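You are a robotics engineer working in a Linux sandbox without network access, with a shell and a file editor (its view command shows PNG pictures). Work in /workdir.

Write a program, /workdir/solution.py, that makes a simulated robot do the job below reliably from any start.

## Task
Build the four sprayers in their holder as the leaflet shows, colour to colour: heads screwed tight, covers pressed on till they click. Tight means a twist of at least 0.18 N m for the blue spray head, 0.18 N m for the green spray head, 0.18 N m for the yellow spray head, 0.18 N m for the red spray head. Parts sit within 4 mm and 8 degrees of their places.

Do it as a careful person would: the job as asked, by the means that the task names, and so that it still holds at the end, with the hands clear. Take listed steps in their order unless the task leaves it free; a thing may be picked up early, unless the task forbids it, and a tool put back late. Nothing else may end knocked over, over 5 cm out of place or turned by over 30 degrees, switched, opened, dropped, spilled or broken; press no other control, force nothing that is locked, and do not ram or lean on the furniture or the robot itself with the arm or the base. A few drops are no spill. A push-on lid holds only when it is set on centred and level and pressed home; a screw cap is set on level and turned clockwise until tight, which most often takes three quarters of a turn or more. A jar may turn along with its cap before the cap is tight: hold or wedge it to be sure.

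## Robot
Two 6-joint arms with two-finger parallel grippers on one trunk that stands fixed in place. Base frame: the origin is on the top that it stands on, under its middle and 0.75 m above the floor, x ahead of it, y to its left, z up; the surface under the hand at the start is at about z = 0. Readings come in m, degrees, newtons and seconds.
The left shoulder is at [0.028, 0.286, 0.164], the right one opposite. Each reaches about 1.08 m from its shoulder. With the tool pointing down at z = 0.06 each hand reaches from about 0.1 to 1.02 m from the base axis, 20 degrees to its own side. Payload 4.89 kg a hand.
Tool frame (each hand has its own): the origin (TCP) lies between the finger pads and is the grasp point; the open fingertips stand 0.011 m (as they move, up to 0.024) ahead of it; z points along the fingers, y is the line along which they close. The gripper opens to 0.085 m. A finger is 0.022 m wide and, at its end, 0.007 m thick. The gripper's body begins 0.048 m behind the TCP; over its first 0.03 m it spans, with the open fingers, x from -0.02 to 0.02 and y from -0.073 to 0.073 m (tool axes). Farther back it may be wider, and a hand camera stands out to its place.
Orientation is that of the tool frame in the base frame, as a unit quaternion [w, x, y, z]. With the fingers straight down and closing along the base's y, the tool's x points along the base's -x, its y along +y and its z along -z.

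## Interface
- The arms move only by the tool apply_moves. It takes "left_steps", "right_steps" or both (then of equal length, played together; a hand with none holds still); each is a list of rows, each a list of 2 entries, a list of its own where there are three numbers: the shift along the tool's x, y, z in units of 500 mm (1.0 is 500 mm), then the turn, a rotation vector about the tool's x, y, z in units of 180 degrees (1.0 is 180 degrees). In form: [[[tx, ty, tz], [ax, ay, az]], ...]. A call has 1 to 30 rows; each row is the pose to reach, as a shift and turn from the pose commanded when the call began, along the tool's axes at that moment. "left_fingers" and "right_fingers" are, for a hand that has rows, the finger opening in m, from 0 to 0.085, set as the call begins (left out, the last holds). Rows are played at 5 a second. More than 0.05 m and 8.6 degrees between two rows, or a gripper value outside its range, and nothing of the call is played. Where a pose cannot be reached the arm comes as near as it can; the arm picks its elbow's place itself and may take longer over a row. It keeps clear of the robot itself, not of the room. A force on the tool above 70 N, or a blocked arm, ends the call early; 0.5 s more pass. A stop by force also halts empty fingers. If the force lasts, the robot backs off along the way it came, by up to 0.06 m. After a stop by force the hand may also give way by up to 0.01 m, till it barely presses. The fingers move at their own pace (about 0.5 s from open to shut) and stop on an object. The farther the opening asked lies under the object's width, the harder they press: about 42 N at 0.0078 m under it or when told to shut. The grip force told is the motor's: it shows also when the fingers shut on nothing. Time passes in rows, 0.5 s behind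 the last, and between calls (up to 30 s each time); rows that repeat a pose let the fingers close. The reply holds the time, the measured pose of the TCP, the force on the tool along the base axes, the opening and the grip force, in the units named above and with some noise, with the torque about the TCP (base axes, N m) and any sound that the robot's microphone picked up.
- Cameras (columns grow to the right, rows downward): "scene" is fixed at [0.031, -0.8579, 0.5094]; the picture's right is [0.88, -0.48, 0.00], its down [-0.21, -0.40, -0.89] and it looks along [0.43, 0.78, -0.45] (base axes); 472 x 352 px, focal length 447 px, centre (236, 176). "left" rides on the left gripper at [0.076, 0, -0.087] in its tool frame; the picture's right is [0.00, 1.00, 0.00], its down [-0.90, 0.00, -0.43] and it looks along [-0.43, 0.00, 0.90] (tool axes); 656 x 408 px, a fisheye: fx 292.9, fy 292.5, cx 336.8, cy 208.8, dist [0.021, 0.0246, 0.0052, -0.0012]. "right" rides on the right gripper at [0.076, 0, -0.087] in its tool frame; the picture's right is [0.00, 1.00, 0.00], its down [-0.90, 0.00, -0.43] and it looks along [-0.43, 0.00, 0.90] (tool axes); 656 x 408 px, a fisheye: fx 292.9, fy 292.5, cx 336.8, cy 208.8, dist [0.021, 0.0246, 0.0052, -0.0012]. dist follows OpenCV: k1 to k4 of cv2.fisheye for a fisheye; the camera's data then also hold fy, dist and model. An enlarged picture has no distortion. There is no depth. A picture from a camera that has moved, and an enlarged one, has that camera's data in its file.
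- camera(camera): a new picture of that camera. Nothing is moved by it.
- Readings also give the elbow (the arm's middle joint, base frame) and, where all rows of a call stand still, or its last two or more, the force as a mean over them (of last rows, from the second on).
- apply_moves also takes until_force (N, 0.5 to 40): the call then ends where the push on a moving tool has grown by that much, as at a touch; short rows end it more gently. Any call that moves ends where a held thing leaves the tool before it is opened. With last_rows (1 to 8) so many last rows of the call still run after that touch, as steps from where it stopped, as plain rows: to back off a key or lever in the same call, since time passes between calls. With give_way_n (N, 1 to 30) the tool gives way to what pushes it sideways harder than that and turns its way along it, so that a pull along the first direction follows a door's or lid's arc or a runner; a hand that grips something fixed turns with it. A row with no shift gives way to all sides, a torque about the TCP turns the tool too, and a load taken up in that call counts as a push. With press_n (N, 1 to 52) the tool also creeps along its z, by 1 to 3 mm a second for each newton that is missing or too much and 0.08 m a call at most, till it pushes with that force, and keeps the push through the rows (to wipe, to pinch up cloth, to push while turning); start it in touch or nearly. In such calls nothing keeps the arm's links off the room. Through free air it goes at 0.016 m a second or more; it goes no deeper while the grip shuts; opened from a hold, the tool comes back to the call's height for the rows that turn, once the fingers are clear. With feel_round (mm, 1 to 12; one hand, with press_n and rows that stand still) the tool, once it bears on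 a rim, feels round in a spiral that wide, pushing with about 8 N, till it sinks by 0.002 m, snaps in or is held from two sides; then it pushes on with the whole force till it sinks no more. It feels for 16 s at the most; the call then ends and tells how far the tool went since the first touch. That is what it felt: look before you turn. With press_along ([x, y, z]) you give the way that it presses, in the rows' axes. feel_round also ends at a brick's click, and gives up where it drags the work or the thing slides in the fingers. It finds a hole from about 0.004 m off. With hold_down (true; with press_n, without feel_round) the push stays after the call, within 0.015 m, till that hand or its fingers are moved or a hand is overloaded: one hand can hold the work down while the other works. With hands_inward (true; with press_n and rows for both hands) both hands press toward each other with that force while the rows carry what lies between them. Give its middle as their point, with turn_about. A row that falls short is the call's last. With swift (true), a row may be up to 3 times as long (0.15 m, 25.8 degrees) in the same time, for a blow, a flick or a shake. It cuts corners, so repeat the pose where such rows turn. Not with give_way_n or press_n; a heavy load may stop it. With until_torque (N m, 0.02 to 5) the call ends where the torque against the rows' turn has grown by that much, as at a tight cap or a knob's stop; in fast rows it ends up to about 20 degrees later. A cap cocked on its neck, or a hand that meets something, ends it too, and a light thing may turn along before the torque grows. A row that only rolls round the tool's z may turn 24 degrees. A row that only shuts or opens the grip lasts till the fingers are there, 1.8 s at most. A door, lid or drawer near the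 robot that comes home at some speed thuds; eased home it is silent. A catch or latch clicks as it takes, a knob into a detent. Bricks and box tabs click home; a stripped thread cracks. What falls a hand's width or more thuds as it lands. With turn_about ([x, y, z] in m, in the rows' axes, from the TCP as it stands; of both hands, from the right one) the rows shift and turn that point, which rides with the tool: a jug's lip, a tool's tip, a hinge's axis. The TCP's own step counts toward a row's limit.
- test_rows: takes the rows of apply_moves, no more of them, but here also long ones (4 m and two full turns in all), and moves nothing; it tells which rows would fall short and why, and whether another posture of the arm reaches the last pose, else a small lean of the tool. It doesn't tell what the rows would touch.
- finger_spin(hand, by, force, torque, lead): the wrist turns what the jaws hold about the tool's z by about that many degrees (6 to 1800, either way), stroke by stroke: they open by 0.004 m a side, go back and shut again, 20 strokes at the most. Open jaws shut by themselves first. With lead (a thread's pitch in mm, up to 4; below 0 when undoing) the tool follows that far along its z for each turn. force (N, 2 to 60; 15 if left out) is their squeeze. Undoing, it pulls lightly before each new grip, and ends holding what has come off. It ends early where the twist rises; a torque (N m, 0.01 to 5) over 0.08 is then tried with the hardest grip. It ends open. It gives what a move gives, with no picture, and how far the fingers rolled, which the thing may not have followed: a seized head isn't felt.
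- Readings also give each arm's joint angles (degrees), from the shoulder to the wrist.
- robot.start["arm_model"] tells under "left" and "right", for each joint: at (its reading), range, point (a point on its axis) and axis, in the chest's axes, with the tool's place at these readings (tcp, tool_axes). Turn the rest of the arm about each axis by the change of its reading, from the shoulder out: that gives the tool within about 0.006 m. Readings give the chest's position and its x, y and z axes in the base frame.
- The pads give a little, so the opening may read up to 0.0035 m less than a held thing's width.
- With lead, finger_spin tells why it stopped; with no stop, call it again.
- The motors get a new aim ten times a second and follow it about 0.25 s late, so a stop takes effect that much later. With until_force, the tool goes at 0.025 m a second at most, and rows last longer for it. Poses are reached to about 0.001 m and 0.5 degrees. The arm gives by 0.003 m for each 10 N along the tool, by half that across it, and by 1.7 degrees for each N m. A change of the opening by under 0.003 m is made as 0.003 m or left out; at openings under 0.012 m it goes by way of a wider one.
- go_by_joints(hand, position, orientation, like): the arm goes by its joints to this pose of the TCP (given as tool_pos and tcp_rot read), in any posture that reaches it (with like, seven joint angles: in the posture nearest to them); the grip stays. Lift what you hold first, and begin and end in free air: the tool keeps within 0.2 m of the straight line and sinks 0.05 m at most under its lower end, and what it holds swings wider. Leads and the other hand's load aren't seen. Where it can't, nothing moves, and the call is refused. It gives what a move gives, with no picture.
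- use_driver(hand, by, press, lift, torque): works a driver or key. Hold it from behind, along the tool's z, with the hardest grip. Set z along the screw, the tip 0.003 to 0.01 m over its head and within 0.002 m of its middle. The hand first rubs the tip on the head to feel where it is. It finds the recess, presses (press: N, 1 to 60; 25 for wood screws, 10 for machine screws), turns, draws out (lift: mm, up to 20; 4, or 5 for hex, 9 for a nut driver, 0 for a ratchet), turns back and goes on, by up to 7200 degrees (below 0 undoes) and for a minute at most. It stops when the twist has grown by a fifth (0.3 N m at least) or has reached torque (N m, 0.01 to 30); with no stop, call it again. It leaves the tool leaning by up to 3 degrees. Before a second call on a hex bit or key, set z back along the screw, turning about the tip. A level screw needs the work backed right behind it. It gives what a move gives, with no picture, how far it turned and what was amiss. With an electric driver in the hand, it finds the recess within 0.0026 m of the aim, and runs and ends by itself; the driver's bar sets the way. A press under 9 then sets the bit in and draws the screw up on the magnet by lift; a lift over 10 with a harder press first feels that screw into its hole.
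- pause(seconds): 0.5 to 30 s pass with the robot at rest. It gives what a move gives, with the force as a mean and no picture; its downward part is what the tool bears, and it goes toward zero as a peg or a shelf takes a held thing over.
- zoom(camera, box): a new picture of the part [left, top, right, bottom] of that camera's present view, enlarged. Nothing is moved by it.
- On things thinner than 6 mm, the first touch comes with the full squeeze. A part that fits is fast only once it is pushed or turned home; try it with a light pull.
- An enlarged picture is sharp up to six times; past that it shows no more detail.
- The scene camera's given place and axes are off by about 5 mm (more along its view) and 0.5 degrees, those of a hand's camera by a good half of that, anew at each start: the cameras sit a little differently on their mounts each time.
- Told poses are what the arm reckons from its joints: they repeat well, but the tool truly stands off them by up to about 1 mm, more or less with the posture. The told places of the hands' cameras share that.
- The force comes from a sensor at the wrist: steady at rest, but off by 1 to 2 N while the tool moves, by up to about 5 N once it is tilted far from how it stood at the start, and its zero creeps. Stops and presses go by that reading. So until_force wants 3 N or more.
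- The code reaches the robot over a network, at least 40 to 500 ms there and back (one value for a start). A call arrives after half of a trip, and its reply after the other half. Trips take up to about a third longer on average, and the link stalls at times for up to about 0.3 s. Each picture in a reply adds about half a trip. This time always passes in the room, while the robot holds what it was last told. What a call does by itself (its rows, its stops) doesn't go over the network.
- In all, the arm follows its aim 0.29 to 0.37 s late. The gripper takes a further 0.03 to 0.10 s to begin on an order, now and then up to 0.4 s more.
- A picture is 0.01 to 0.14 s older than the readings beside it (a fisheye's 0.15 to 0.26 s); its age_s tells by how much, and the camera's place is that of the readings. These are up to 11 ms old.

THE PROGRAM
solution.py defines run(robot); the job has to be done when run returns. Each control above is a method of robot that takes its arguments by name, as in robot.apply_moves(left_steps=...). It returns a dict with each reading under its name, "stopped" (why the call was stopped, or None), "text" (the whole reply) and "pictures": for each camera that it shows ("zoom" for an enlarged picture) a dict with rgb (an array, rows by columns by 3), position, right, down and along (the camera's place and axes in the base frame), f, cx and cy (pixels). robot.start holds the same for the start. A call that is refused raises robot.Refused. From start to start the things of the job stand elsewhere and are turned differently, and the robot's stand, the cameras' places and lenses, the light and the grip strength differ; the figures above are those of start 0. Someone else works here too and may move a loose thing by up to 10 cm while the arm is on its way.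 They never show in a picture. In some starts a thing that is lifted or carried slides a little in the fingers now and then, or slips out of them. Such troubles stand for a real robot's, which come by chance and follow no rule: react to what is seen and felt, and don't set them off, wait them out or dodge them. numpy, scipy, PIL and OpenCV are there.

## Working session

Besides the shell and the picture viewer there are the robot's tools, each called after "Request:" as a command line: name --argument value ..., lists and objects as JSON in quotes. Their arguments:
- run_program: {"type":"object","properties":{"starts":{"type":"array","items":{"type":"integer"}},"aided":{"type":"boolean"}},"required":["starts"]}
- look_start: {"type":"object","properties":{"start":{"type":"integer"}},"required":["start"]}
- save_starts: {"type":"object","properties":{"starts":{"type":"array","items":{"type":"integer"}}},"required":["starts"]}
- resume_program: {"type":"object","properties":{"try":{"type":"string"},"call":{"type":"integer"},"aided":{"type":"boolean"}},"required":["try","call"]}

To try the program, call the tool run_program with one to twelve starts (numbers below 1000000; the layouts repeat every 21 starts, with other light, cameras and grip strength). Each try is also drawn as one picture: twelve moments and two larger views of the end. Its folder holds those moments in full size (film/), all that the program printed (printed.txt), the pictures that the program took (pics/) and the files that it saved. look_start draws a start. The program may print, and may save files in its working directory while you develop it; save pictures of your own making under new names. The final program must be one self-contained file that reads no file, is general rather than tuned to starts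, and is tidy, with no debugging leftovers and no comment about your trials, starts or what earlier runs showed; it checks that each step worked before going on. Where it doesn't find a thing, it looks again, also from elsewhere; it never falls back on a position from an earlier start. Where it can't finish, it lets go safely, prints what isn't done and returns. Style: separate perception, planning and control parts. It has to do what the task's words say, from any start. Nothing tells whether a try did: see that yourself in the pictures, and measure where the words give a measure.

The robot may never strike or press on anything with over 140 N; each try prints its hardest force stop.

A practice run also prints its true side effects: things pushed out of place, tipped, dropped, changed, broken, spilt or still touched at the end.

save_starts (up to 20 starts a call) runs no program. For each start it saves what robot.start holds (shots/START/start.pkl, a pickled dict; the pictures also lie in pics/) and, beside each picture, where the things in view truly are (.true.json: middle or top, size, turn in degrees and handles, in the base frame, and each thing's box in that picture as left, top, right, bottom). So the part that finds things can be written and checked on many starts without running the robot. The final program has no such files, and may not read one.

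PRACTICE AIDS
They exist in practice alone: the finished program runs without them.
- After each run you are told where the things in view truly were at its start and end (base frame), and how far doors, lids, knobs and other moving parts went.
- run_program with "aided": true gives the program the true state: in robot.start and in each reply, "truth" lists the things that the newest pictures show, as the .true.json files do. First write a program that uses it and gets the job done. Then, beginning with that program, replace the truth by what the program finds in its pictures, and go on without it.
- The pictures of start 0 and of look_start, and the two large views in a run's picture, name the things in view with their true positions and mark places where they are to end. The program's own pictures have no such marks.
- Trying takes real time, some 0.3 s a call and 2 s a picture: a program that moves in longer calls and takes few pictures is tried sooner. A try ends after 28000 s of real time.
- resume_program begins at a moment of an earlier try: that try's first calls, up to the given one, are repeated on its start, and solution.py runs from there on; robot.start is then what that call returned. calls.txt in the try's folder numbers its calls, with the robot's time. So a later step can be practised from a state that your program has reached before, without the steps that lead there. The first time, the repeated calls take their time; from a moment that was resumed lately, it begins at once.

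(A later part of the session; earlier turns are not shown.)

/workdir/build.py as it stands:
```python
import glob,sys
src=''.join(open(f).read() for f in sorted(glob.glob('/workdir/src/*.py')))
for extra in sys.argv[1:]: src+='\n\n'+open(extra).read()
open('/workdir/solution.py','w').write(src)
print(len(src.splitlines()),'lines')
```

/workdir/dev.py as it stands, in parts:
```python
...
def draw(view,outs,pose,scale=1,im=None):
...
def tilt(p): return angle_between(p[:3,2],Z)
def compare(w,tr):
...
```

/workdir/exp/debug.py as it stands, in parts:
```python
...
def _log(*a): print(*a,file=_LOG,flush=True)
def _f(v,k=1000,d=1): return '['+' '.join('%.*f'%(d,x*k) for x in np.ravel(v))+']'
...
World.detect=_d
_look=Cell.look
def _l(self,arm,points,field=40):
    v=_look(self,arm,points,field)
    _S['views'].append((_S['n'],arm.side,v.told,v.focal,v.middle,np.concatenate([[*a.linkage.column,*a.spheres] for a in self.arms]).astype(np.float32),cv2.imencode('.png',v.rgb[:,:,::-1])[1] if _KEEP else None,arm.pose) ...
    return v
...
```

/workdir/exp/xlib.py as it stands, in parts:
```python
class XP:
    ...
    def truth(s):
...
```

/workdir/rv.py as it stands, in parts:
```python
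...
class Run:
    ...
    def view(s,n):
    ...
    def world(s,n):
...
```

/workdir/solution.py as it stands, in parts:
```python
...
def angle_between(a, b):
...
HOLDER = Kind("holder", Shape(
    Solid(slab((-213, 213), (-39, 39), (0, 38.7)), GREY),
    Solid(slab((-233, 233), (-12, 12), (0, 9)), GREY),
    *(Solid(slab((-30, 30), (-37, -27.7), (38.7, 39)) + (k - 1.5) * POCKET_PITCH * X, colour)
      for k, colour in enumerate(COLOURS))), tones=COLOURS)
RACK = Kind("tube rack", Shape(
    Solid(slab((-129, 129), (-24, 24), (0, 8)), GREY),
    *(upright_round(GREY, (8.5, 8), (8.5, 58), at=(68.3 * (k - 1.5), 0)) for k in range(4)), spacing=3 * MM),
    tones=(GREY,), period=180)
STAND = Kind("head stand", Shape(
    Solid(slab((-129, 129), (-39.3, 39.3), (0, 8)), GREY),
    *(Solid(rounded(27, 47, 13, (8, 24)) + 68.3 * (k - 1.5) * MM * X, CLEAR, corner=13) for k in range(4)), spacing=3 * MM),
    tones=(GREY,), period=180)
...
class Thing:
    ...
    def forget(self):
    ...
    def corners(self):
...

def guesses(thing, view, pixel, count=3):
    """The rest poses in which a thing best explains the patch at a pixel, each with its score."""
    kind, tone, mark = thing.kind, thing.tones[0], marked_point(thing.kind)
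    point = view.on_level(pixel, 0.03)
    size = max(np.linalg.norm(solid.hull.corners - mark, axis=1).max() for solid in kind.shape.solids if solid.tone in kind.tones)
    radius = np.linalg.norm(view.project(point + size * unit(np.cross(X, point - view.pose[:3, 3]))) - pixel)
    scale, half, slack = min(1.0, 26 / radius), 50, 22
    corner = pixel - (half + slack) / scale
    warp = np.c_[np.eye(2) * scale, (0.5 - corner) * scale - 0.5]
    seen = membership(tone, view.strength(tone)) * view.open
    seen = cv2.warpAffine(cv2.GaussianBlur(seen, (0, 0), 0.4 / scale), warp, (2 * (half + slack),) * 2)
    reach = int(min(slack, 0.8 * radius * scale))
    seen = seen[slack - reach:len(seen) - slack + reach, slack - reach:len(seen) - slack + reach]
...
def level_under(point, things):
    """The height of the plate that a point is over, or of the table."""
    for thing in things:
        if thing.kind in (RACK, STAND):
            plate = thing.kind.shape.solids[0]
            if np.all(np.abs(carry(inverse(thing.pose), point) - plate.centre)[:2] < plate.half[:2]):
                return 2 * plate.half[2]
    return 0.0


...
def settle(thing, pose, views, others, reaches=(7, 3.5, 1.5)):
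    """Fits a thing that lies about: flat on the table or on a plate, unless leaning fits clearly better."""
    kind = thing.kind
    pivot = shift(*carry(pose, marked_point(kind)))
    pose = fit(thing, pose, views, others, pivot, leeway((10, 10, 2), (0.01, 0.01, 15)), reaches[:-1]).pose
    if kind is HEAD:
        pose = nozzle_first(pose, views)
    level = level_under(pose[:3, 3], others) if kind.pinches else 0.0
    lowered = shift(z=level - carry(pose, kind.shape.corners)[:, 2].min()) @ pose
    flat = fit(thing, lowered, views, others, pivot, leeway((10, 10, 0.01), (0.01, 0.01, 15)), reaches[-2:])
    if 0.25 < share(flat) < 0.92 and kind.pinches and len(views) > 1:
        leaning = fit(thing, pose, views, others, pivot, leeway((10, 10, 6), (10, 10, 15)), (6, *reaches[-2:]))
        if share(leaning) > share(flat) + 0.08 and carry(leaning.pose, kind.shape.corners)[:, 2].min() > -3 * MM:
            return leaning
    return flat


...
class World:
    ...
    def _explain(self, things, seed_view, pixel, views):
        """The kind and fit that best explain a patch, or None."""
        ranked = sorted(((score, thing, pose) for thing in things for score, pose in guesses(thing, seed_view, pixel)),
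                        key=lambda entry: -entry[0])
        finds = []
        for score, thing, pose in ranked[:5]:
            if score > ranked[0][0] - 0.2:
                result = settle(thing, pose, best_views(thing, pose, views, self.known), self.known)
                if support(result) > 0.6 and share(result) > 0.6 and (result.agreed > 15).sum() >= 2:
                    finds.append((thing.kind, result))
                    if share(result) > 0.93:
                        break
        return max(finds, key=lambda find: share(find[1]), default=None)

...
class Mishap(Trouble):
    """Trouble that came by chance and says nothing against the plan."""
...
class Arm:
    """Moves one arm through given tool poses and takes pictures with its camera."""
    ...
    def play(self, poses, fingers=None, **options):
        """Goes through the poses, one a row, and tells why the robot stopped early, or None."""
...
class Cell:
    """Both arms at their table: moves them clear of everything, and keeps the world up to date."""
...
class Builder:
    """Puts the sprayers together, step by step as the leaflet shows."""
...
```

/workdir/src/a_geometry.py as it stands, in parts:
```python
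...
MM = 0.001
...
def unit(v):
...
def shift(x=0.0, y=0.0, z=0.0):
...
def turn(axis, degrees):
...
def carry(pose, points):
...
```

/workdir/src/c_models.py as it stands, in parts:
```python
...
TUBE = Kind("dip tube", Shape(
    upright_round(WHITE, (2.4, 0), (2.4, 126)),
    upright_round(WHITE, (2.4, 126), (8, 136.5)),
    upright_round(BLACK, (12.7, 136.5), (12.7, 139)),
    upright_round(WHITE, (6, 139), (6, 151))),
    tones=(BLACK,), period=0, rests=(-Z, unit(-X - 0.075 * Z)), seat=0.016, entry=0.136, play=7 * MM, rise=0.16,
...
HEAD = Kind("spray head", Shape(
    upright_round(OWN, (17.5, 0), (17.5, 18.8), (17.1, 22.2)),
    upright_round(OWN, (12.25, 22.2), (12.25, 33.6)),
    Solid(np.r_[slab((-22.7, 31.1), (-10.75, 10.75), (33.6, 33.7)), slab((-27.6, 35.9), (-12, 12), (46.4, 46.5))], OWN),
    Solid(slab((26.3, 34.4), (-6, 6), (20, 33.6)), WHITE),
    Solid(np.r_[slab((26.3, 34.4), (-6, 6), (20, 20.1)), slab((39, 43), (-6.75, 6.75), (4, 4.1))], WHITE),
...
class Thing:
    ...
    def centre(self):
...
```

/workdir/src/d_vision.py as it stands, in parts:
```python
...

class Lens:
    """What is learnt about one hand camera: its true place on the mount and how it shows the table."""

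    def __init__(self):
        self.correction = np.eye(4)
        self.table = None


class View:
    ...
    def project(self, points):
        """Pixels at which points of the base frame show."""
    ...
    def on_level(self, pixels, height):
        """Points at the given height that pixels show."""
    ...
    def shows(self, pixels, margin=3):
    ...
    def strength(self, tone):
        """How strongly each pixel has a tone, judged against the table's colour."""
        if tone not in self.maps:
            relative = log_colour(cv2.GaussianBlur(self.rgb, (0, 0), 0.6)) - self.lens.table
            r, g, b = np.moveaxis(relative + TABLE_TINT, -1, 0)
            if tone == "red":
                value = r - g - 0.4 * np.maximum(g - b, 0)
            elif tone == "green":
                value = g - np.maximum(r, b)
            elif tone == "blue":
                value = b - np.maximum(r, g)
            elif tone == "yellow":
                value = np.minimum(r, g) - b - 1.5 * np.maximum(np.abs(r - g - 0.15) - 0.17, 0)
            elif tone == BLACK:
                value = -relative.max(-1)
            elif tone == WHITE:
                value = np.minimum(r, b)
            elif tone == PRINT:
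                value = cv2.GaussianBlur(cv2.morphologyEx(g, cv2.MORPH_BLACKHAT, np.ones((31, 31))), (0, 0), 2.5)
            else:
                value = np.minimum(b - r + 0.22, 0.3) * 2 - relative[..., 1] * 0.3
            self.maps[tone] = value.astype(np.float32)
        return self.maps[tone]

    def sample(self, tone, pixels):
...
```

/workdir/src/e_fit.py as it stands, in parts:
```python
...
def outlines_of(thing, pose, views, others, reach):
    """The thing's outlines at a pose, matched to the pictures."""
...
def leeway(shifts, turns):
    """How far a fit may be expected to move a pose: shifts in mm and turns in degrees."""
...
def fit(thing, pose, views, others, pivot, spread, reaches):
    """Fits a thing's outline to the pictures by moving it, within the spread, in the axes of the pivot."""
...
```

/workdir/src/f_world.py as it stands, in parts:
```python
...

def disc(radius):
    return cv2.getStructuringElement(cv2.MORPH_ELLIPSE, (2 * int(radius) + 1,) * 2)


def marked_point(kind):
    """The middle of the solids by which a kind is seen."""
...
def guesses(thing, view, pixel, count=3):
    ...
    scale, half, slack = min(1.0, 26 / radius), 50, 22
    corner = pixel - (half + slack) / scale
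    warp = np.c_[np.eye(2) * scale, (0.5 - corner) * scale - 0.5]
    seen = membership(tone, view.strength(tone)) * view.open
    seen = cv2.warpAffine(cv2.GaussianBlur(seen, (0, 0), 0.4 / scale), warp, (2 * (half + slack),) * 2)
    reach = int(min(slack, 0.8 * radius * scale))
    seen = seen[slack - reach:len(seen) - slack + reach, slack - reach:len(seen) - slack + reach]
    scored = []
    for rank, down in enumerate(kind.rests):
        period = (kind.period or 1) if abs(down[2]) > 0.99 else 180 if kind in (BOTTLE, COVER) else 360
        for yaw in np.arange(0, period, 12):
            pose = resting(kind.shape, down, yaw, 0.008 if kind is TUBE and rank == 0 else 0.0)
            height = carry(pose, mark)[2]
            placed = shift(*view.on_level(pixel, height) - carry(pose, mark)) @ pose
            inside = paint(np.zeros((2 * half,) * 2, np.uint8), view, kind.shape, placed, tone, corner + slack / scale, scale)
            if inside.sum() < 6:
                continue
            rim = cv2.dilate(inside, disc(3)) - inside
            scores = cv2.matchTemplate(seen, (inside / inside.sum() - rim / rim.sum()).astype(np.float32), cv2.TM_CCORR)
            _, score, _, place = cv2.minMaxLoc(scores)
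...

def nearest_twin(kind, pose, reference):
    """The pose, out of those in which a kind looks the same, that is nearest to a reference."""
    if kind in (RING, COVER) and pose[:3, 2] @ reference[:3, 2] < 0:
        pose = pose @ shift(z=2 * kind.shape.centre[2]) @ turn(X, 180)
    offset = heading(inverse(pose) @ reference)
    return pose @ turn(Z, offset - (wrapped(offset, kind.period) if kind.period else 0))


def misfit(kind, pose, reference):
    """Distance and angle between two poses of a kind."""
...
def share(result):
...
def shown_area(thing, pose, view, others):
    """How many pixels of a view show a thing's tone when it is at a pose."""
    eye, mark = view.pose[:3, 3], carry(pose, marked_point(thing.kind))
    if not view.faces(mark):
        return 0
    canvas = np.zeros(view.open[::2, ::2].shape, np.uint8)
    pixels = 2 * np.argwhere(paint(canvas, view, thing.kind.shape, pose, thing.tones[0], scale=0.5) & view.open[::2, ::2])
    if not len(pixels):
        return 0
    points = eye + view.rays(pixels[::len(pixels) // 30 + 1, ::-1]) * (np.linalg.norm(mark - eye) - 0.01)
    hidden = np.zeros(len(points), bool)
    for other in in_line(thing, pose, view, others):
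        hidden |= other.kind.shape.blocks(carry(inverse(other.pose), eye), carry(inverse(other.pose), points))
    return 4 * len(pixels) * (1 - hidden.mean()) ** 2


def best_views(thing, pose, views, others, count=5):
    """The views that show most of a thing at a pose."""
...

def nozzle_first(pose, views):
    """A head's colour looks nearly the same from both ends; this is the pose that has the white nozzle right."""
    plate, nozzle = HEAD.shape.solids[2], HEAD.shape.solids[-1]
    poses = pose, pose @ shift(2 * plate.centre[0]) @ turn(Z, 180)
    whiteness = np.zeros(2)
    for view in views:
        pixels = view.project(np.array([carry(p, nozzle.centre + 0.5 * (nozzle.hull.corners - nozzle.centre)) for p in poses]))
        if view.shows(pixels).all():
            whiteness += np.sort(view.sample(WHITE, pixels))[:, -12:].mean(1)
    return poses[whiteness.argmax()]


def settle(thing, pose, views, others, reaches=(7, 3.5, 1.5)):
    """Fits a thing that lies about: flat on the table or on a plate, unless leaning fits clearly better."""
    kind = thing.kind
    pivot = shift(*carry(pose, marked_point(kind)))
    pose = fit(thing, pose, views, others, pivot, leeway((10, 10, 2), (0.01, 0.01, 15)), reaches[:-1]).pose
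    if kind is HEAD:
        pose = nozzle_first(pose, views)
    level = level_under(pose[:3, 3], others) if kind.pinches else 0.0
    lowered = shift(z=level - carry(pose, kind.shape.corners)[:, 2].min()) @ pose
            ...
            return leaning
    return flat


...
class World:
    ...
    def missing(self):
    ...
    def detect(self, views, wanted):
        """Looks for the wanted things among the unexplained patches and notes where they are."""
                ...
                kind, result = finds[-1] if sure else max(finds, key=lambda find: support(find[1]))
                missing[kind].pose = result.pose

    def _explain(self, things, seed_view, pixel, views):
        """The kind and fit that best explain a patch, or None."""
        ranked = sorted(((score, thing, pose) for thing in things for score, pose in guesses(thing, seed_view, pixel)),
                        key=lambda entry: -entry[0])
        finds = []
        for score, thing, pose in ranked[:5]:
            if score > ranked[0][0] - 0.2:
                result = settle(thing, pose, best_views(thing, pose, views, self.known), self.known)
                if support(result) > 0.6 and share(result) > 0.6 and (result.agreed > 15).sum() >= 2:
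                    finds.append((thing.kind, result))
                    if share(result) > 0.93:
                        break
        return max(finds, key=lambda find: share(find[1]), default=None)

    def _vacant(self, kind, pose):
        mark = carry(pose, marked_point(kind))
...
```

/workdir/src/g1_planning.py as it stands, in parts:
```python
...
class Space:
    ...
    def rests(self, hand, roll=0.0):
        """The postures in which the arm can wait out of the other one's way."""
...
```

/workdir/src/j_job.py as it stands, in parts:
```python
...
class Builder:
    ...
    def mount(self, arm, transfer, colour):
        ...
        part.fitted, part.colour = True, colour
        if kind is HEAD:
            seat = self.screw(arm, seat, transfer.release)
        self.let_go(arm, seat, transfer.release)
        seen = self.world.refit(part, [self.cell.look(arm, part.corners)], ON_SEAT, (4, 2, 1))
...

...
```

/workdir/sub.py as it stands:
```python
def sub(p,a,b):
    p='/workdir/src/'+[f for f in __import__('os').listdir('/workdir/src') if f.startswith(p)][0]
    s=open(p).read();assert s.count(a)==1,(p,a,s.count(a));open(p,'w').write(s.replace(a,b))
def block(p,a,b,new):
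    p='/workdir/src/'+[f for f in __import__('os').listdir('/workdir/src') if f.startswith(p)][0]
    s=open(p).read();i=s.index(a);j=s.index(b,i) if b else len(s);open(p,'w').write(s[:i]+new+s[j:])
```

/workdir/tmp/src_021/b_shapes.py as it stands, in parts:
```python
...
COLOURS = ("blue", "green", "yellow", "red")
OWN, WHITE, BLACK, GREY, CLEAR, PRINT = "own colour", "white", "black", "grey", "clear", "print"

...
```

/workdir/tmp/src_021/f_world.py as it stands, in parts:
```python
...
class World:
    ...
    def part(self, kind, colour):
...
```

View /workdir/m.png

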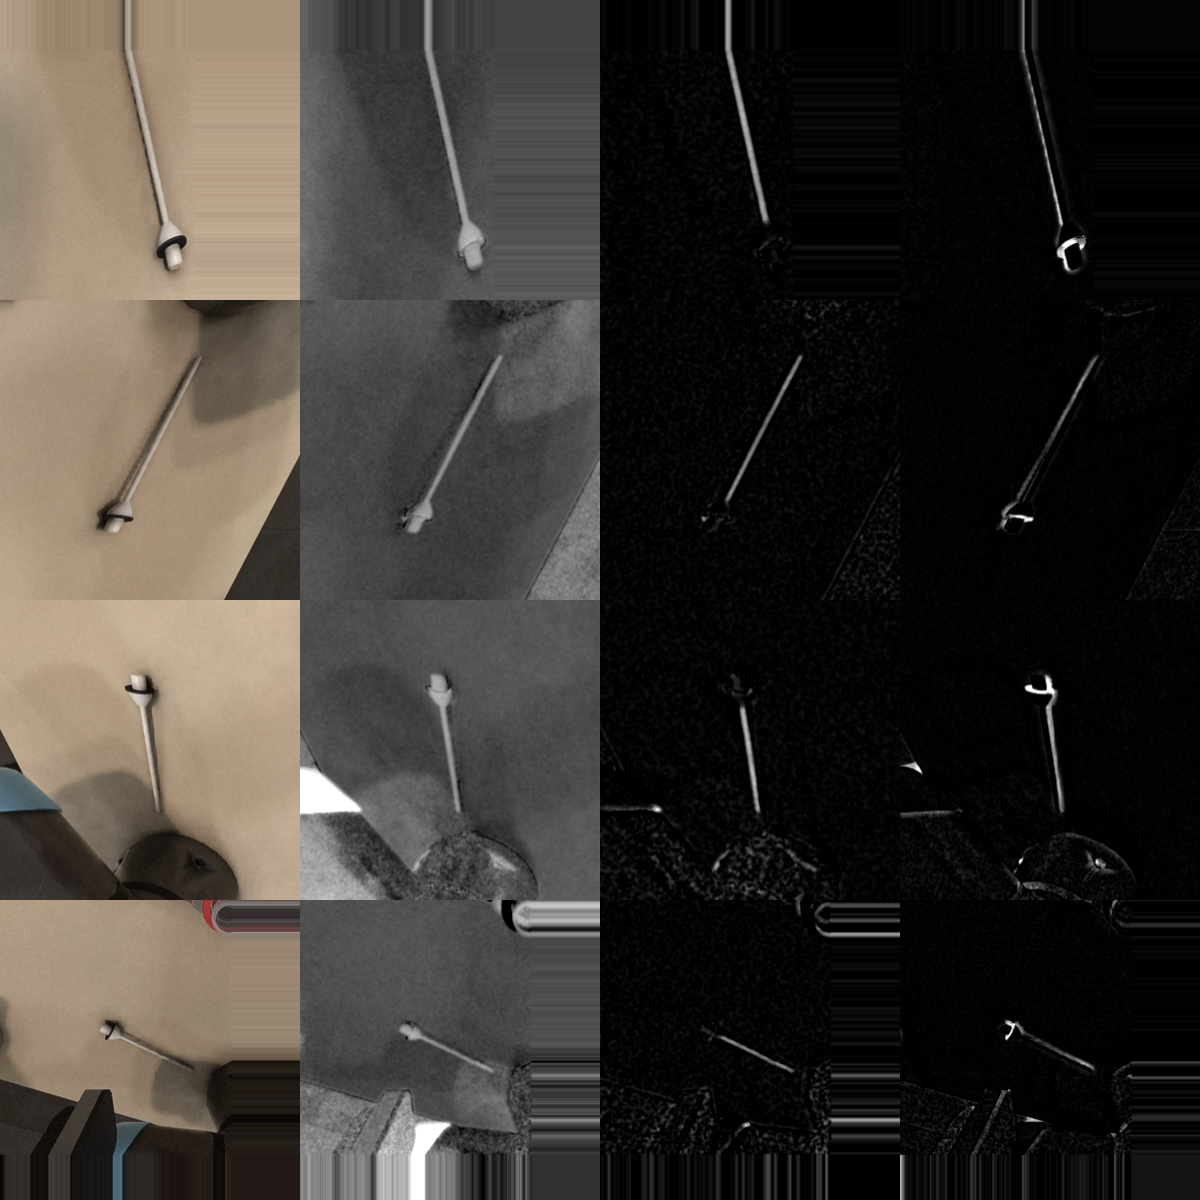

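```bash
cd /workdir; cat > t.py <<'E'
from sub import *
sub('b_','OWN, WHITE, BLACK, GREY, CLEAR, PRINT = "own colour", "white", "black", "grey", "clear", "print"','OWN, WHITE, BLACK, GREY, CLEAR, PRINT, STREAK = "own colour", "white", "black", "grey", "clear", "print", "pale streak"')
sub('d_','''            elif tone == WHITE:
                value = np.minimum(r, b)
''','''            elif tone == WHITE:
                value = np.clip(np.minimum((b - r) / 0.16 + 1.3, 2 * g + 1.8), 0, 1)
            elif tone == STREAK:
                paler, brighter = (cv2.morphologyEx(cv2.GaussianBlur(each, (0, 0), 1), cv2.MORPH_TOPHAT, disc(self.focal[0] / 55))
                                   for each in (b - r, g))
                value = np.minimum(np.maximum(paler / 0.12, brighter / 0.7), 1) * self.strength(WHITE)
''')
sub('f_','''def disc(radius):
    return cv2.getStructuringElement(cv2.MORPH_ELLIPSE, (2 * int(radius) + 1,) * 2)


''','')
sub('d_','''class Lens:''','''def disc(radius):
    return cv2.getStructuringElement(cv2.MORPH_ELLIPSE, (2 * int(radius) + 1,) * 2)


class Lens:''')
sub('f_','''def nearest_twin(''','''def streaks(view):
    """The two ends of each long, thin, pale line in a view."""
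    count, labels, stats, middles = cv2.connectedComponentsWithStats(((view.strength(STREAK) > 0.4) & view.open).astype(np.uint8))
    for k in range(1, count):
        if stats[k, 2:4].max() > view.focal[0] / 16:
            offsets = np.argwhere(labels == k)[:, ::-1] - middles[k]
            _, spread, axes = np.linalg.svd(offsets, full_matrices=False)
            if spread[0] > 6 * spread[1]:
                yield middles[k] + np.outer(np.percentile(offsets @ axes[0], (0, 100)), axes[0])


def fallen_tube(view, ends, views):
    """The pose of a tube whose shaft runs down from the first end of a streak, and how well the views show it."""
    length = 2 * TUBE.shape.solids[0].half[2]
    top_heights, low_heights = np.reshape(np.meshgrid(np.arange(5, 130, 2.5), np.arange(2.5, 100, 2.5)), (2, -1, 1)) * MM
    tops, lows = view.on_level(ends[0], top_heights), view.on_level(ends[1], low_heights)
    ups = unit(tops - lows)
    shafts = tops[:, None] - ups[:, None] * np.linspace(0.05, 0.95, 16)[:, None] * length
    scores = -2.0 * (top_heights + low_heights)[:, 0]
    for each in views:
        pixels = each.project(shafts)
        scores += ((each.sample(STREAK, pixels) - 0.2) * each.shows(pixels)).mean(1)
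    scores[(np.linalg.norm(tops - lows, axis=1) > 1.1 * length) | (shafts[:, -1, 2] < 0)] = -np.inf
    best = scores.argmax()
    across = unit(np.cross(ups[best], Z))
    pose = shift(*tops[best] - length * ups[best])
    pose[:3, :3] = np.c_[np.cross(across, ups[best]), across, ups[best]]
    return pose, scores[best]


def nearest_twin(''')
sub('f_','''                missing[kind].pose = result.pose

''','''                missing[kind].pose = result.pose
        for tube in wanted:
            if tube.kind is TUBE and tube.pose is None:
                tube.pose = self._find_fallen(tube, views)

    def _find_fallen(self, tube, views):
        """The pose of a tube that lies or leans somewhere, from its shaft and its gasket, or None."""
        finds = [fallen_tube(view, way, views) for view in views for ends in streaks(view) for way in (ends, ends[::-1])]
        for pose, score in sorted(finds, key=lambda find: -find[1])[:12]:
            if score > 0.6 and self._vacant(TUBE, pose):
                result = fit(tube, pose, best_views(tube, pose, views, self.known), self.known, pose @ shift(*marked_point(TUBE)),
                             leeway((1.5, 1.5, 8), (0.3, 0.3, 0.01)), (8, 4, 2))
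                if share(result) > 0.4 and result.agreed.sum() > 25:
                    return result.pose
        return None

''')
sub('f_','''    for rank, down in enumerate(kind.rests):
''','''    for rank, down in enumerate(kind.rests[:1] if kind is TUBE else kind.rests):
''')
sub('f_','0.008 if kind is TUBE and rank == 0 else 0.0','0.008 if kind is TUBE else 0.0')
E
python t.py; cat > t.py <<'E'
from rv import *
import dev
r=Run('033_start6');ns=[n for n in r.meta if 222<=n<=262];print(ns)
w=r.world(262);V={n:r.view(n) for n in ns};tube=[p for p in w.parts if p.pose is None][0]
for sel in ([228,234],[228,239],[234,239],[239,242],[255,259],ns[:4],ns[:10],ns):
    views=[V[n] for n in sel];t=time.process_time()
    finds=[fallen_tube(v,way,views) for v in views for e in streaks(v) for way in(e,e[::-1])]
    p=w._find_fallen(tube,views)
    print(sel[:4],len(finds),[round(f[1],2) for f in sorted(finds,key=lambda f:-f[1])[:6]],None if p is None else (carry(p,TUBE.shape.centre),carry(p,marked_point(TUBE)),p[:3,2]),'%.1fs'%(time.process_time()-t))
E
OMP_NUM_THREADS=1 python t.py
```

```text
[224, 226, 228, 231, 233, 234, 236, 237, 239, 240, 242, 243, 245, 246, 248, 249, 251, 252, 254, 255, 258, 259, 261, 262]
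[228, 234] 18 [np.float64(1.1), np.float64(1.07), np.float64(1.07), np.float64(1.07), np.float64(0.44), np.float64(0.44)] (array([ 0.0777, -0.2413,  0.0055]), array([ 0.0914, -0.1809,  0.012 ]), array([0.2214, 0.9696, 0.1041])) 0.6s
[228, 239] 14 [np.float64(1.25), np.float64(1.24), np.float64(1.21), np.float64(1.19), np.float64(0.41), np.float64(0.38)] (array([ 0.0781, -0.2418,  0.0058]), array([ 0.0912, -0.1812,  0.0114]), array([0.2112, 0.9734, 0.0894])) 0.4s
[234, 239] 16 [np.float64(1.21), np.float64(1.19), np.float64(1.18), np.float64(1.16), np.float64(0.41), np.float64(0.3)] (array([ 0.0798, -0.2414,  0.0079]), array([ 0.0935, -0.181 ,  0.0145]), array([0.2196, 0.9698, 0.1065])) 0.3s
[239, 242] 18 [np.float64(1.16), np.float64(1.16), np.float64(1.16), np.float64(1.14), np.float64(0.43), np.float64(0.36)] (array([ 0.0786, -0.2424,  0.0065]), array([ 0.0912, -0.1816,  0.0111]), array([0.2033, 0.9763, 0.0739])) 0.4s
[255, 259] 14 [np.float64(1.05), np.float64(1.05), np.float64(1.02), np.float64(1.02), np.float64(0.39), np.float64(0.37)] (array([ 0.0779, -0.2422,  0.0071]), array([ 0.0916, -0.1817,  0.0125]), array([0.2192, 0.9719, 0.0858])) 0.5s
[224, 226, 228, 231] 42 [np.float64(1.01), np.float64(0.98), np.float64(0.98), np.float64(0.97), np.float64(0.84), np.float64(0.81)] (array([ 0.0771, -0.2412,  0.0005]), array([ 0.0909, -0.1813,  0.0102]), array([0.2219, 0.9627, 0.1549])) 1.5s
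[224, 226, 228, 231] 90 [np.float64(2.01), np.float64(1.99), np.float64(1.97), np.float64(1.96), np.float64(1.95), np.float64(1.93)] (array([ 0.0776, -0.2425,  0.0042]), array([ 0.0897, -0.1815,  0.0082]), array([0.1946, 0.9788, 0.0633])) 4.8s
[224, 226, 228, 231] 142 [np.float64(3.78), np.float64(3.7), np.float64(3.69), np.float64(3.68), np.float64(3.68), np.float64(3.67)] (array([ 0.0784, -0.2427,  0.0067]), array([ 0.0907, -0.1818,  0.0103]), array([0.1982, 0.9784, 0.0584])) 17.3s
```

```bash
cd /workdir; cat > t.py <<'E'
from sub import *
sub('f_','''    scores = -2.0 * (top_heights + low_heights)[:, 0]
    for each in views:
''','''    scores = np.where(np.abs(shafts[:, [0, -1], 2] - [11.4 * MM, 2.9 * MM]).max(1) < 1.3 * MM, 0.2, 0)   # flat is likeliest
    middle = view.on_level(ends.mean(0), 0.02)
    showing = [each for each in views if each.shows(each.project(middle))]
    for each in sorted(showing, key=lambda each: np.linalg.norm(each.pose[:3, 3] - middle))[:5]:
''')
sub('f_','leeway((1.5, 1.5, 8), (0.3, 0.3, 0.01))','leeway((0.3, 1, 8), (0.3, 0.3, 0.01))')
sub('f_','if score > 0.6 and self._vacant','if score > 0.75 and self._vacant')
E
cp t.py t2.py; python t2.py; cat > t.py <<'E'
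from rv import *
import dev
r=Run('033_start6');ns=[n for n in r.meta if 222<=n<=262]
w=r.world(262);V={n:r.view(n) for n in ns};tube=[p for p in w.parts if p.pose is None][0]
for sel in ([228,234],[228,239],[234,239],[239,242],[255,259],ns[:4],ns[:10],ns):
    views=[V[n] for n in sel];t=time.process_time()
    p=w._find_fallen(tube,views)
    print(sel[:4],None if p is None else (carry(p,marked_point(TUBE)),p[:3,2]),'%.1fs'%(time.process_time()-t))
r=Run('033_start8');w=r.world(10**4);st=r.d['states'][0];w=r.world(st['n']);h=[p for p in w.parts if p.kind is HEAD and p.colour=='green'][0]
views=[r.view(n) for n in r.meta if n<=st['n']];best=best_views(h,h.pose,views,w.known);tiles=[]
for v in best[:4]:
    p=v.project(h.centre);o=outlines_of(h,h.pose,[v],w.known,2*MM);im=draw(v,o,h.pose,3)
    c=lambda im:cv2.getRectSubPix(np.ascontiguousarray(im),(300,300),tuple(map(float,p*3)))
    up=lambda a:cv2.resize(a,None,fx=3,fy=3)
    g=lambda a:np.repeat(np.clip(a*255,0,255).astype(np.uint8)[...,None],3,2)
    tiles.append(np.vstack([c(up(v.rgb)),c(im),c(up(g(v.strength(WHITE))))]))
cv2.imwrite('m.png',np.hstack(tiles)[:,:,::-1])
E
OMP_NUM_THREADS=1 python t.py; grep -n "green spray head" runs/033_start8/log.txt | cut -c1-150 | head -20
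```

```text
[228, 234] (array([ 0.0918, -0.1809,  0.0131]), array([0.2075, 0.9757, 0.0706])) 0.4s
[228, 239] (array([ 0.0915, -0.1812,  0.0125]), array([0.2034, 0.9765, 0.0712])) 0.3s
[234, 239] None 0.2s
[239, 242] (array([ 0.092 , -0.1815,  0.0126]), array([0.2033, 0.9763, 0.0737])) 0.3s
[255, 259] (array([ 0.0919, -0.1815,  0.0131]), array([0.2188, 0.972 , 0.0858])) 0.4s
[224, 226, 228, 231] (array([ 0.0917, -0.1815,  0.0119]), array([0.205 , 0.9753, 0.0827])) 1.3s
[224, 226, 228, 231] (array([ 0.0913, -0.1815,  0.0118]), array([0.2048, 0.9756, 0.0786])) 1.8s
[224, 226, 228, 231] (array([ 0.0914, -0.1815,  0.0122]), array([0.2055, 0.9753, 0.0809])) 3.6s
38:   detect 20 views: head stand [371 304 12] t0, tube rack [370 -331 29] t0, blue bottle [422 -94 73] t0, green bottle [402 382 73] t0, yellow bottl
566:-- pick green spray head [179 310 16] right cost 15.7 slant 20 w 78 open 85 release 85 to [156.0 -141.3 20.8]
573:     fit green spray head 46/63 moved [-1.0 2.7 -0.0] [0.0 -0.0 -1.5] ERR [-5.6 -20.9 0.7] yaw 178.9 tilt 100.2/100
577:     fit green spray head 35/59 moved [-0.5 -0.1 0.0] [-0.0 -0.0 1.5] ERR [-5.9 -21.2 0.7] yaw -179.6 tilt 100.2/100
578:!! TROUBLE the way to the green spray head is no longer free
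582:-- pick green spray head [177 313 16] right cost 17.0 slant 20 w 78 open 85 release 85 to [156.0 -141.3 20.8]
586:     fit green spray head 45/64 moved [0.8 -0.5 -0.0] [0.0 -0.0 -1.1] ERR [-5.3 -21.5 0.7] yaw 179.3 tilt 100.2/100
589:     fit green spray head 31/51 moved [1.0 -1.1 -0.0] [-0.0 -0.0 1.1] ERR [-4.2 -22.8 0.7] yaw -179.6 tilt 100.2/100
592:!! TROUBLE the fingers met something on their way to the green spray head
602:   detect 2 views: green spray head [183 332 16] t100
604:-- pick green spray head [183 332 16] left cost 18.2 slant 30 w 78 open 85 release 85 to [175.8 -129.9 20.8]
609:     fit green spray head 55/57 moved [0.2 0.2 -0.0] [-0.0 -0.0 -0.2] ERR [1.4 -0.6 0.7] yaw 0.1 tilt 100.2/100
612:     fit green spray head 47/50 moved [-0.6 0.6 -0.0] [-0.0 -0.0 -0.2] ERR [0.9 -0.0 0.7] yaw -0.1 tilt 100.2/100
```

View /workdir/m.png

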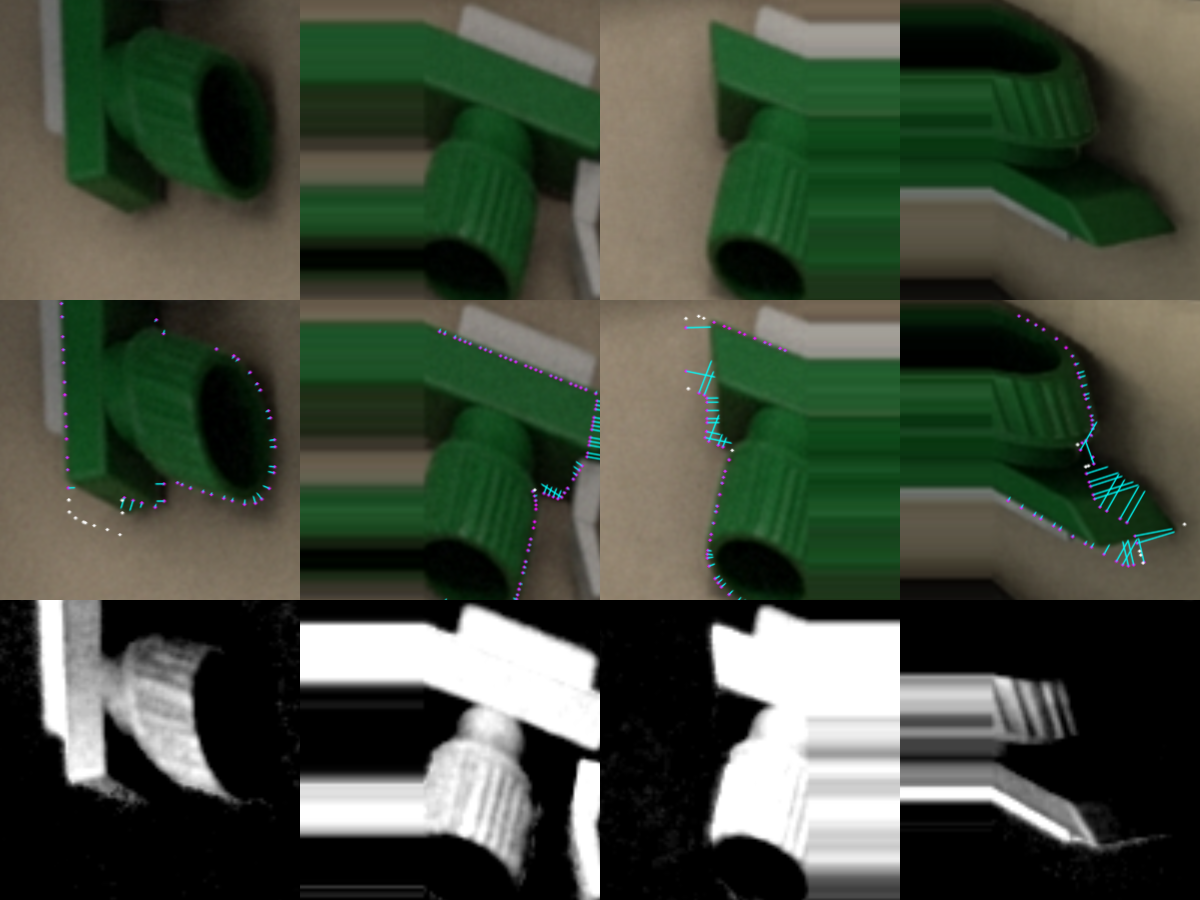

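```bash
cd /workdir; cat > t2.py <<'E'
from sub import *
sub('d_','''np.clip(np.minimum((b - r) / 0.16 + 1.3, 2 * g + 1.8), 0, 1)''','''np.clip(np.min([1.3 + (b - r) / 0.16, 2.5 - (b - r) / 0.15, 2 - np.abs(2 * g - r - b) / 0.2, 1.8 + 2 * g], 0), 0, 1)''')
sub('f_','''    return 4 * len(pixels) * (1 - hidden.mean()) ** 2
''','''    framed = view.shows(view.project(carry(pose, thing.kind.shape.corners)), 0).mean() if thing.kind is HEAD else 1
    return 4 * len(pixels) * ((1 - hidden.mean()) * framed) ** 2
''')
block('f_','def nozzle_first','def settle','''def nozzle_first(pose, views):
    """A head's colour looks nearly the same from both ends; this is the pose that has the white nozzle and trigger right."""
    plate, trigger, nozzle = (HEAD.shape.solids[k] for k in (2, 4, 6))
    poses = pose, pose @ shift(2 * plate.centre[0] * abs(pose[2, 2])) @ turn(Z, 180)
    points = np.concatenate([(solid.centre + solid.hull.corners) / 2 for solid in (trigger, nozzle)])
    whiteness = np.zeros(2)
    for view in views:
        pixels = view.project(np.array([carry(each, points) for each in poses]))
        whiteness += (view.sample(WHITE, pixels) * view.shows(pixels).all(0)).mean(1)
    return poses[whiteness.argmax()]


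''')
sub('f_','''    if kind is HEAD:
        pose = nozzle_first(pose, views)
''','''    if kind is HEAD:
        pose = fit(thing, nozzle_first(pose, views), views, others, pivot, leeway((10, 10, 2), (0.01, 0.01, 15)), (5,)).pose
''')
E
python t2.py; cat ev.py; sed -n 43,60p dev.py
```

```text
from dev import *
from multiprocessing import Pool
def one(i):
    t=time.process_time();w,v=world_of(i,True)
    return f'== {i} cpu {time.process_time()-t:.0f} rack {w.rack.pose is not None} stand {w.stand.pose is not None}\n'+'\n'.join('   '+s for s in compare(w,truth(i)))
if __name__=='__main__':
    with Pool(2) as p:
        for r in p.imap(one,[int(a) for a in sys.argv[1:]] or SETS): print(r,flush=True)
def tilt(p): return angle_between(p[:3,2],Z)
def compare(w,tr):
    out=[]
    for t in w.parts:
        if t.pose is None: out.append(f'{t}: MISSING');continue
        c=[x for x in tr if x['name'].split()[-1]==t.kind.name.split()[-1] and x['name'].startswith(t.colour)]
        if not c:
            if tilt(t.pose)>1 or t.pose[2,3]>0.001: out.append(f'{t}: ? {t.centre.round(3)} tilt {tilt(t.pose):.0f} z {t.pose[2,3]*1000:.0f}')
            continue
        x=min(c,key=lambda x:np.linalg.norm(t.centre-x['centre']));e=(t.centre-x['centre'])*1000
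        dy=wrapped(heading(t.pose)-x['yaw'],t.kind.period) if t.kind.period else 0
        if np.abs(e).max()>1.8 or abs(dy)>2.5 or abs(tilt(t.pose)-x['tilt'])>2: out.append(f'{t}: err {e.round(1)} yaw {dy:.0f} tilt {tilt(t.pose):.0f}/{x["tilt"]}')
    return out
def crop(view,point,size=0.07,out=220):
    c=view.project(point);r=np.linalg.norm(view.project(point+size*unit(np.cross(X,point-view.pose[:3,3])))-c)
    return c,r
def closeup(view,thing,pose,others=(),size=0.055,out=230,tone=None,reach=1.5):
    pt=carry(pose,marked_point(thing.kind));c,r=crop(view,pt,size);s=out/(2*r);M=np.c_[np.eye(2)*s,(0.5-(c-r))*s-0.5]
```

```bash
cd /workdir; cat > sv.py <<'E'
from rv import *
from multiprocessing import Pool
def one(name):
    r=Run(name);n=r.d['states'][0]['n'];w=r.world(n);views=[r.view(k) for k in r.meta if k<=n][:20];old=[t.pose for t in w.parts]
    for t in (w.rack,w.stand,*w.parts): t.pose=None
    t=time.process_time();w.detect(views,w.missing);i=int(name.split('start')[1])
    out=compare(w,truth(i)) if os.path.exists(f'shots/{i}') else []
    for p,o in zip(w.parts,old):
        if p.pose is not None and o is not None and p.kind is not TUBE and not np.less(misfit(p.kind,p.pose,o),(0.002,3)).all(): out.append(f'{p}: changed {np.round(misfit(p.kind,p.pose,o),3)}')
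    return f'== {name} cpu {time.process_time()-t:.0f} '+'\n   '.join(['']+out)
with Pool(2) as p:
    for r in p.imap(one,sys.argv[1:]): print(r,flush=True)
E
OMP_NUM_THREADS=1 python sv.py 033_start{0,4,5,6,8,10,11}
```

```text
== 033_start0 cpu 16 
   yellow bottle: err [0.  2.1 0. ] yaw 0 tilt 0/0
== 033_start4 cpu 20 
   yellow bottle: err [ 1.6  1.9 -0. ] yaw 2 tilt 0/0
   green spray head: err [1.3 1.9 0.7] yaw -0 tilt 100/100
   yellow spray head: ? [0.593 0.305 0.033] tilt 1 z 5
   red spray head: ? [0.337 0.305 0.037] tilt 0 z 8
   yellow spray head: changed [0.005 0.798]
== 033_start5 cpu 15 
   red spray head: ? [0.314 0.182 0.018] tilt 95 z 20
== 033_start6 cpu 14 
== 033_start8 cpu 11 
   yellow spray head: ? [0.321 0.361 0.033] tilt 16 z 8
   green spray head: changed [  0.008 179.997]
== 033_start10 cpu 15 
   yellow pump cover: ? [0.363 0.185 0.009] tilt 2 z 2
== 033_start11 cpu 24 
   dip tube: MISSING
   green spray head: err [-1.1 -1.1 -2. ] yaw 0 tilt 11/12
```

```bash
cd /workdir; grep -n "yellow spray head" runs/033_start4/log.txt | cut -c1-150 | sed -n 2,5p; grep -o "yellow spray head [^,]*" runs/033_start4/log.txt | head -1; grep "detect" runs/033_start11/log.txt | grep -o "dip tube [^,]*"; cat > t.py <<'E'
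from rv import *
import dev
r=Run('033_start4');n=r.d['states'][0]['n'];w=r.world(n);views=[r.view(k) for k in r.meta if k<=n][:20]
h=[p for p in w.parts if p.kind is HEAD and p.colour=='yellow'][0];p0=h.pose
b=best_views(h,p0,views,w.known);print([(v.n,round(shown_area(h,p0,v,w.known))) for v in b])
f=settle(h,p0,b,w.known);print(f.agreed,f.expected,f.pose[:3,3],tilt(f.pose))
tiles=[]
for v in b[:4]:
    p=v.project(h.centre);o=outlines_of(h,p0,[v],w.known,2*MM);im=draw(v,o,p0,3)
    tiles.append(cv2.getRectSubPix(np.ascontiguousarray(im),(300,300),tuple(map(float,p*3))))
cv2.imwrite('m.png',np.hstack(tiles)[:,:,::-1])
E
OMP_NUM_THREADS=1 python t.py
```

```text
428:-- pick yellow spray head [595 306 29] left cost 0.4 slant 0 w 24 open 44 release 44 to [345.3 -74.1 134.2]
435:     fit yellow spray head 84/86 moved [-0.6 -0.1 0.0] [0.0 -0.0 0.5] 
440:     fit yellow spray head 89/91 moved [0.5 -0.0 0.0] [0.0 -0.0 0.0] 
447:     fit yellow spray head 70/83 moved [-0.4 -0.1 -1.0] [-0.0 -0.3 0.4] 
yellow spray head [595 306 29] t0
dip tube MISSING
dip tube [423 -381 83] t0
dip tube [286 -380 83] t0
dip tube [353 -381 83] t0
dip tube [217 -382 83] t0
[(31, 2763), (23, 1992), (8, 1676), (28, 1000), (25, 748)]
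[87 63 72 63 60] [88 63 74 66 67] [0.5831 0.2999 0.0047] 0.7878159467689316
```

```bash
cd /workdir; cat > t2.py <<'E'
from sub import *
sub('f_','''        if share(leaning) > share(flat) + 0.08 and carry(leaning.pose, kind.shape.corners)[:, 2].min() > -3 * MM:
''','''        leans = np.linalg.norm(leaning.pose[2, :3] - flat.pose[2, :3]) > np.radians(2.5)
        if leans and share(leaning) > share(flat) + 0.08 and carry(leaning.pose, kind.shape.corners)[:, 2].min() > -3 * MM:
''')
sub('f_','''    """The height of the plate that a point is over, or of the table."""
    for thing in things:
        if thing.kind in (RACK, STAND):
''','''    """The height of the plate or block that a point is over, or of the table."""
    for thing in things:
        if thing.kind in (HOLDER, RACK, STAND):
''')
sub('f_','level = level_under(pose[:3, 3], others) if kind.pinches else 0.0','level = level_under(carry(pose, kind.shape.centre), others) if kind.pinches else 0.0')
sub('f_','''def guesses(thing, view, pixel, count=3):
    """The rest poses in which a thing best explains the patch at a pixel, each with its score."""''','''def guesses(thing, view, pixel, level, count=3):
    """The rest poses on a level in which a thing best explains the patch at a pixel, each with its score."""''')
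sub('f_','point = view.on_level(pixel, 0.03)\n    size','point = view.on_level(pixel, level + 0.03)\n    size')
sub('f_','0.008 if kind is TUBE else 0.0','0.008 if kind is TUBE else level')
sub('f_','''        ranked = sorted(((score, thing, pose) for thing in things for score, pose in guesses(thing, seed_view, pixel)),
                        key=lambda entry: -entry[0])
''','''        levels = {0.0, level_under(seed_view.on_level(pixel, 0.05), [self.holder])}
        ranked = sorted(((score, thing, pose) for thing in things for level in levels if thing.kind.pinches or not level
                         for score, pose in guesses(thing, seed_view, pixel, level)), key=lambda entry: -entry[0])
''')
E
python t2.py; cat > exp/drop.py <<'E'
# ---- drops parts on purpose (development only)
MAXCALLS=1500;MAXCPU=1500
_D={'rows':None,'done':set(),'rng':None,'watch':None}
_pk0=Builder.pick
def _pk1(self,arm,T):
    _pk0(self,arm,T)
    if _D['rng'] is None: _D['rng']=np.random.default_rng(int(arm.link.readings['time_s']*1000))
    if id(T.part) not in _D['done']:
        _D['done'].add(id(T.part))
        if _D['rng'].random()<globals().get('PDROP',0.6): _D['rows']=int(_D['rng'].integers(1,13))
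Builder.pick=_pk1
_mv0=Arm.move
def _mv1(self,poses,fingers=None):
    if self.load is None or _D['rows'] is None: return _mv0(self,poses,fingers)
    k=min(_D['rows'],len(poses));_D['rows']=None;part=self.load
    _mv0(self,poses[:k]);self.load=None;z=part.corners[:,2].min();w=self.opening
    self.play(poses[k:k+3] or [self.aim],min(w+0.008,0.085));self.play([self.aim]*2,0.0)
    _log('-- DROP',part,'from',_f(part.centre,d=0),'height %.0f'%(z*1000),self.link.sounds[-30:],'w %.0f'%(self.opening*1000))
    part.forget();raise Mishap(f"the {part} was dropped")
Arm.move=_mv1
E
python - <<'E'
s=open('/workdir/exp/debug.py').read()
s=s.replace("_look=Cell.look\n","""_srch=Cell.search
def _s(self,part):
    _S['watch']=part;_S['seen']=None;n=_S['n']
    try: _srch(self,part)
    finally:
        _S['watch']=None;t=_S['seen']
        _log('-- searched',part,'calls',_S['n']-n,'NOT FOUND' if part.pose is None else 'at %s tilt %.0f'%(_f(part.centre,d=0),angle_between(part.pose[:3,2],Z)),'FITTED'*part.fitted,'| true',t and '%s tilt %d'%(_f(t['centre'],d=0),t['tilt']))
Cell.search=_s
_look=Cell.look
""")
s=s.replace("""    v=_look(self,arm,points,field)
""","""    v=_look(self,arm,points,field);p=_S.get('watch')
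    for t in _S['fresh'] if p else ():
        if t['name'].split()[-1]==p.kind.name.split()[-1] and (t['tilt']>15 if p.kind is TUBE else t['name'].startswith(p.colour)): _S['seen']=t
""")
open('/workdir/exp/debug.py','w').write(s)
E
python build.py exp/debug.py exp/drop.py; OMP_NUM_THREADS=1 python sv.py 033_start{4,10}; python -c "
import ast;ast.parse(open('/workdir/solution.py').read())"
```

```text
2439 lines
== 033_start4 cpu 24 
   blue bottle: err [-0.3  2.4 -0. ] yaw 2 tilt 0/0
   yellow bottle: err [ 1.6  1.9 -0. ] yaw 2 tilt 0/0
   green spray head: err [1.3 1.9 0.7] yaw -0 tilt 100/100
   red spray head: ? [0.337 0.305 0.037] tilt 0 z 8
   blue bottle: changed [0.002 1.14 ]
== 033_start10 cpu 14 
   yellow pump cover: changed [0.002 1.571]
```

```bash
cd /workdir; python build.py exp/debug.py
```

```text
2417 lines
```

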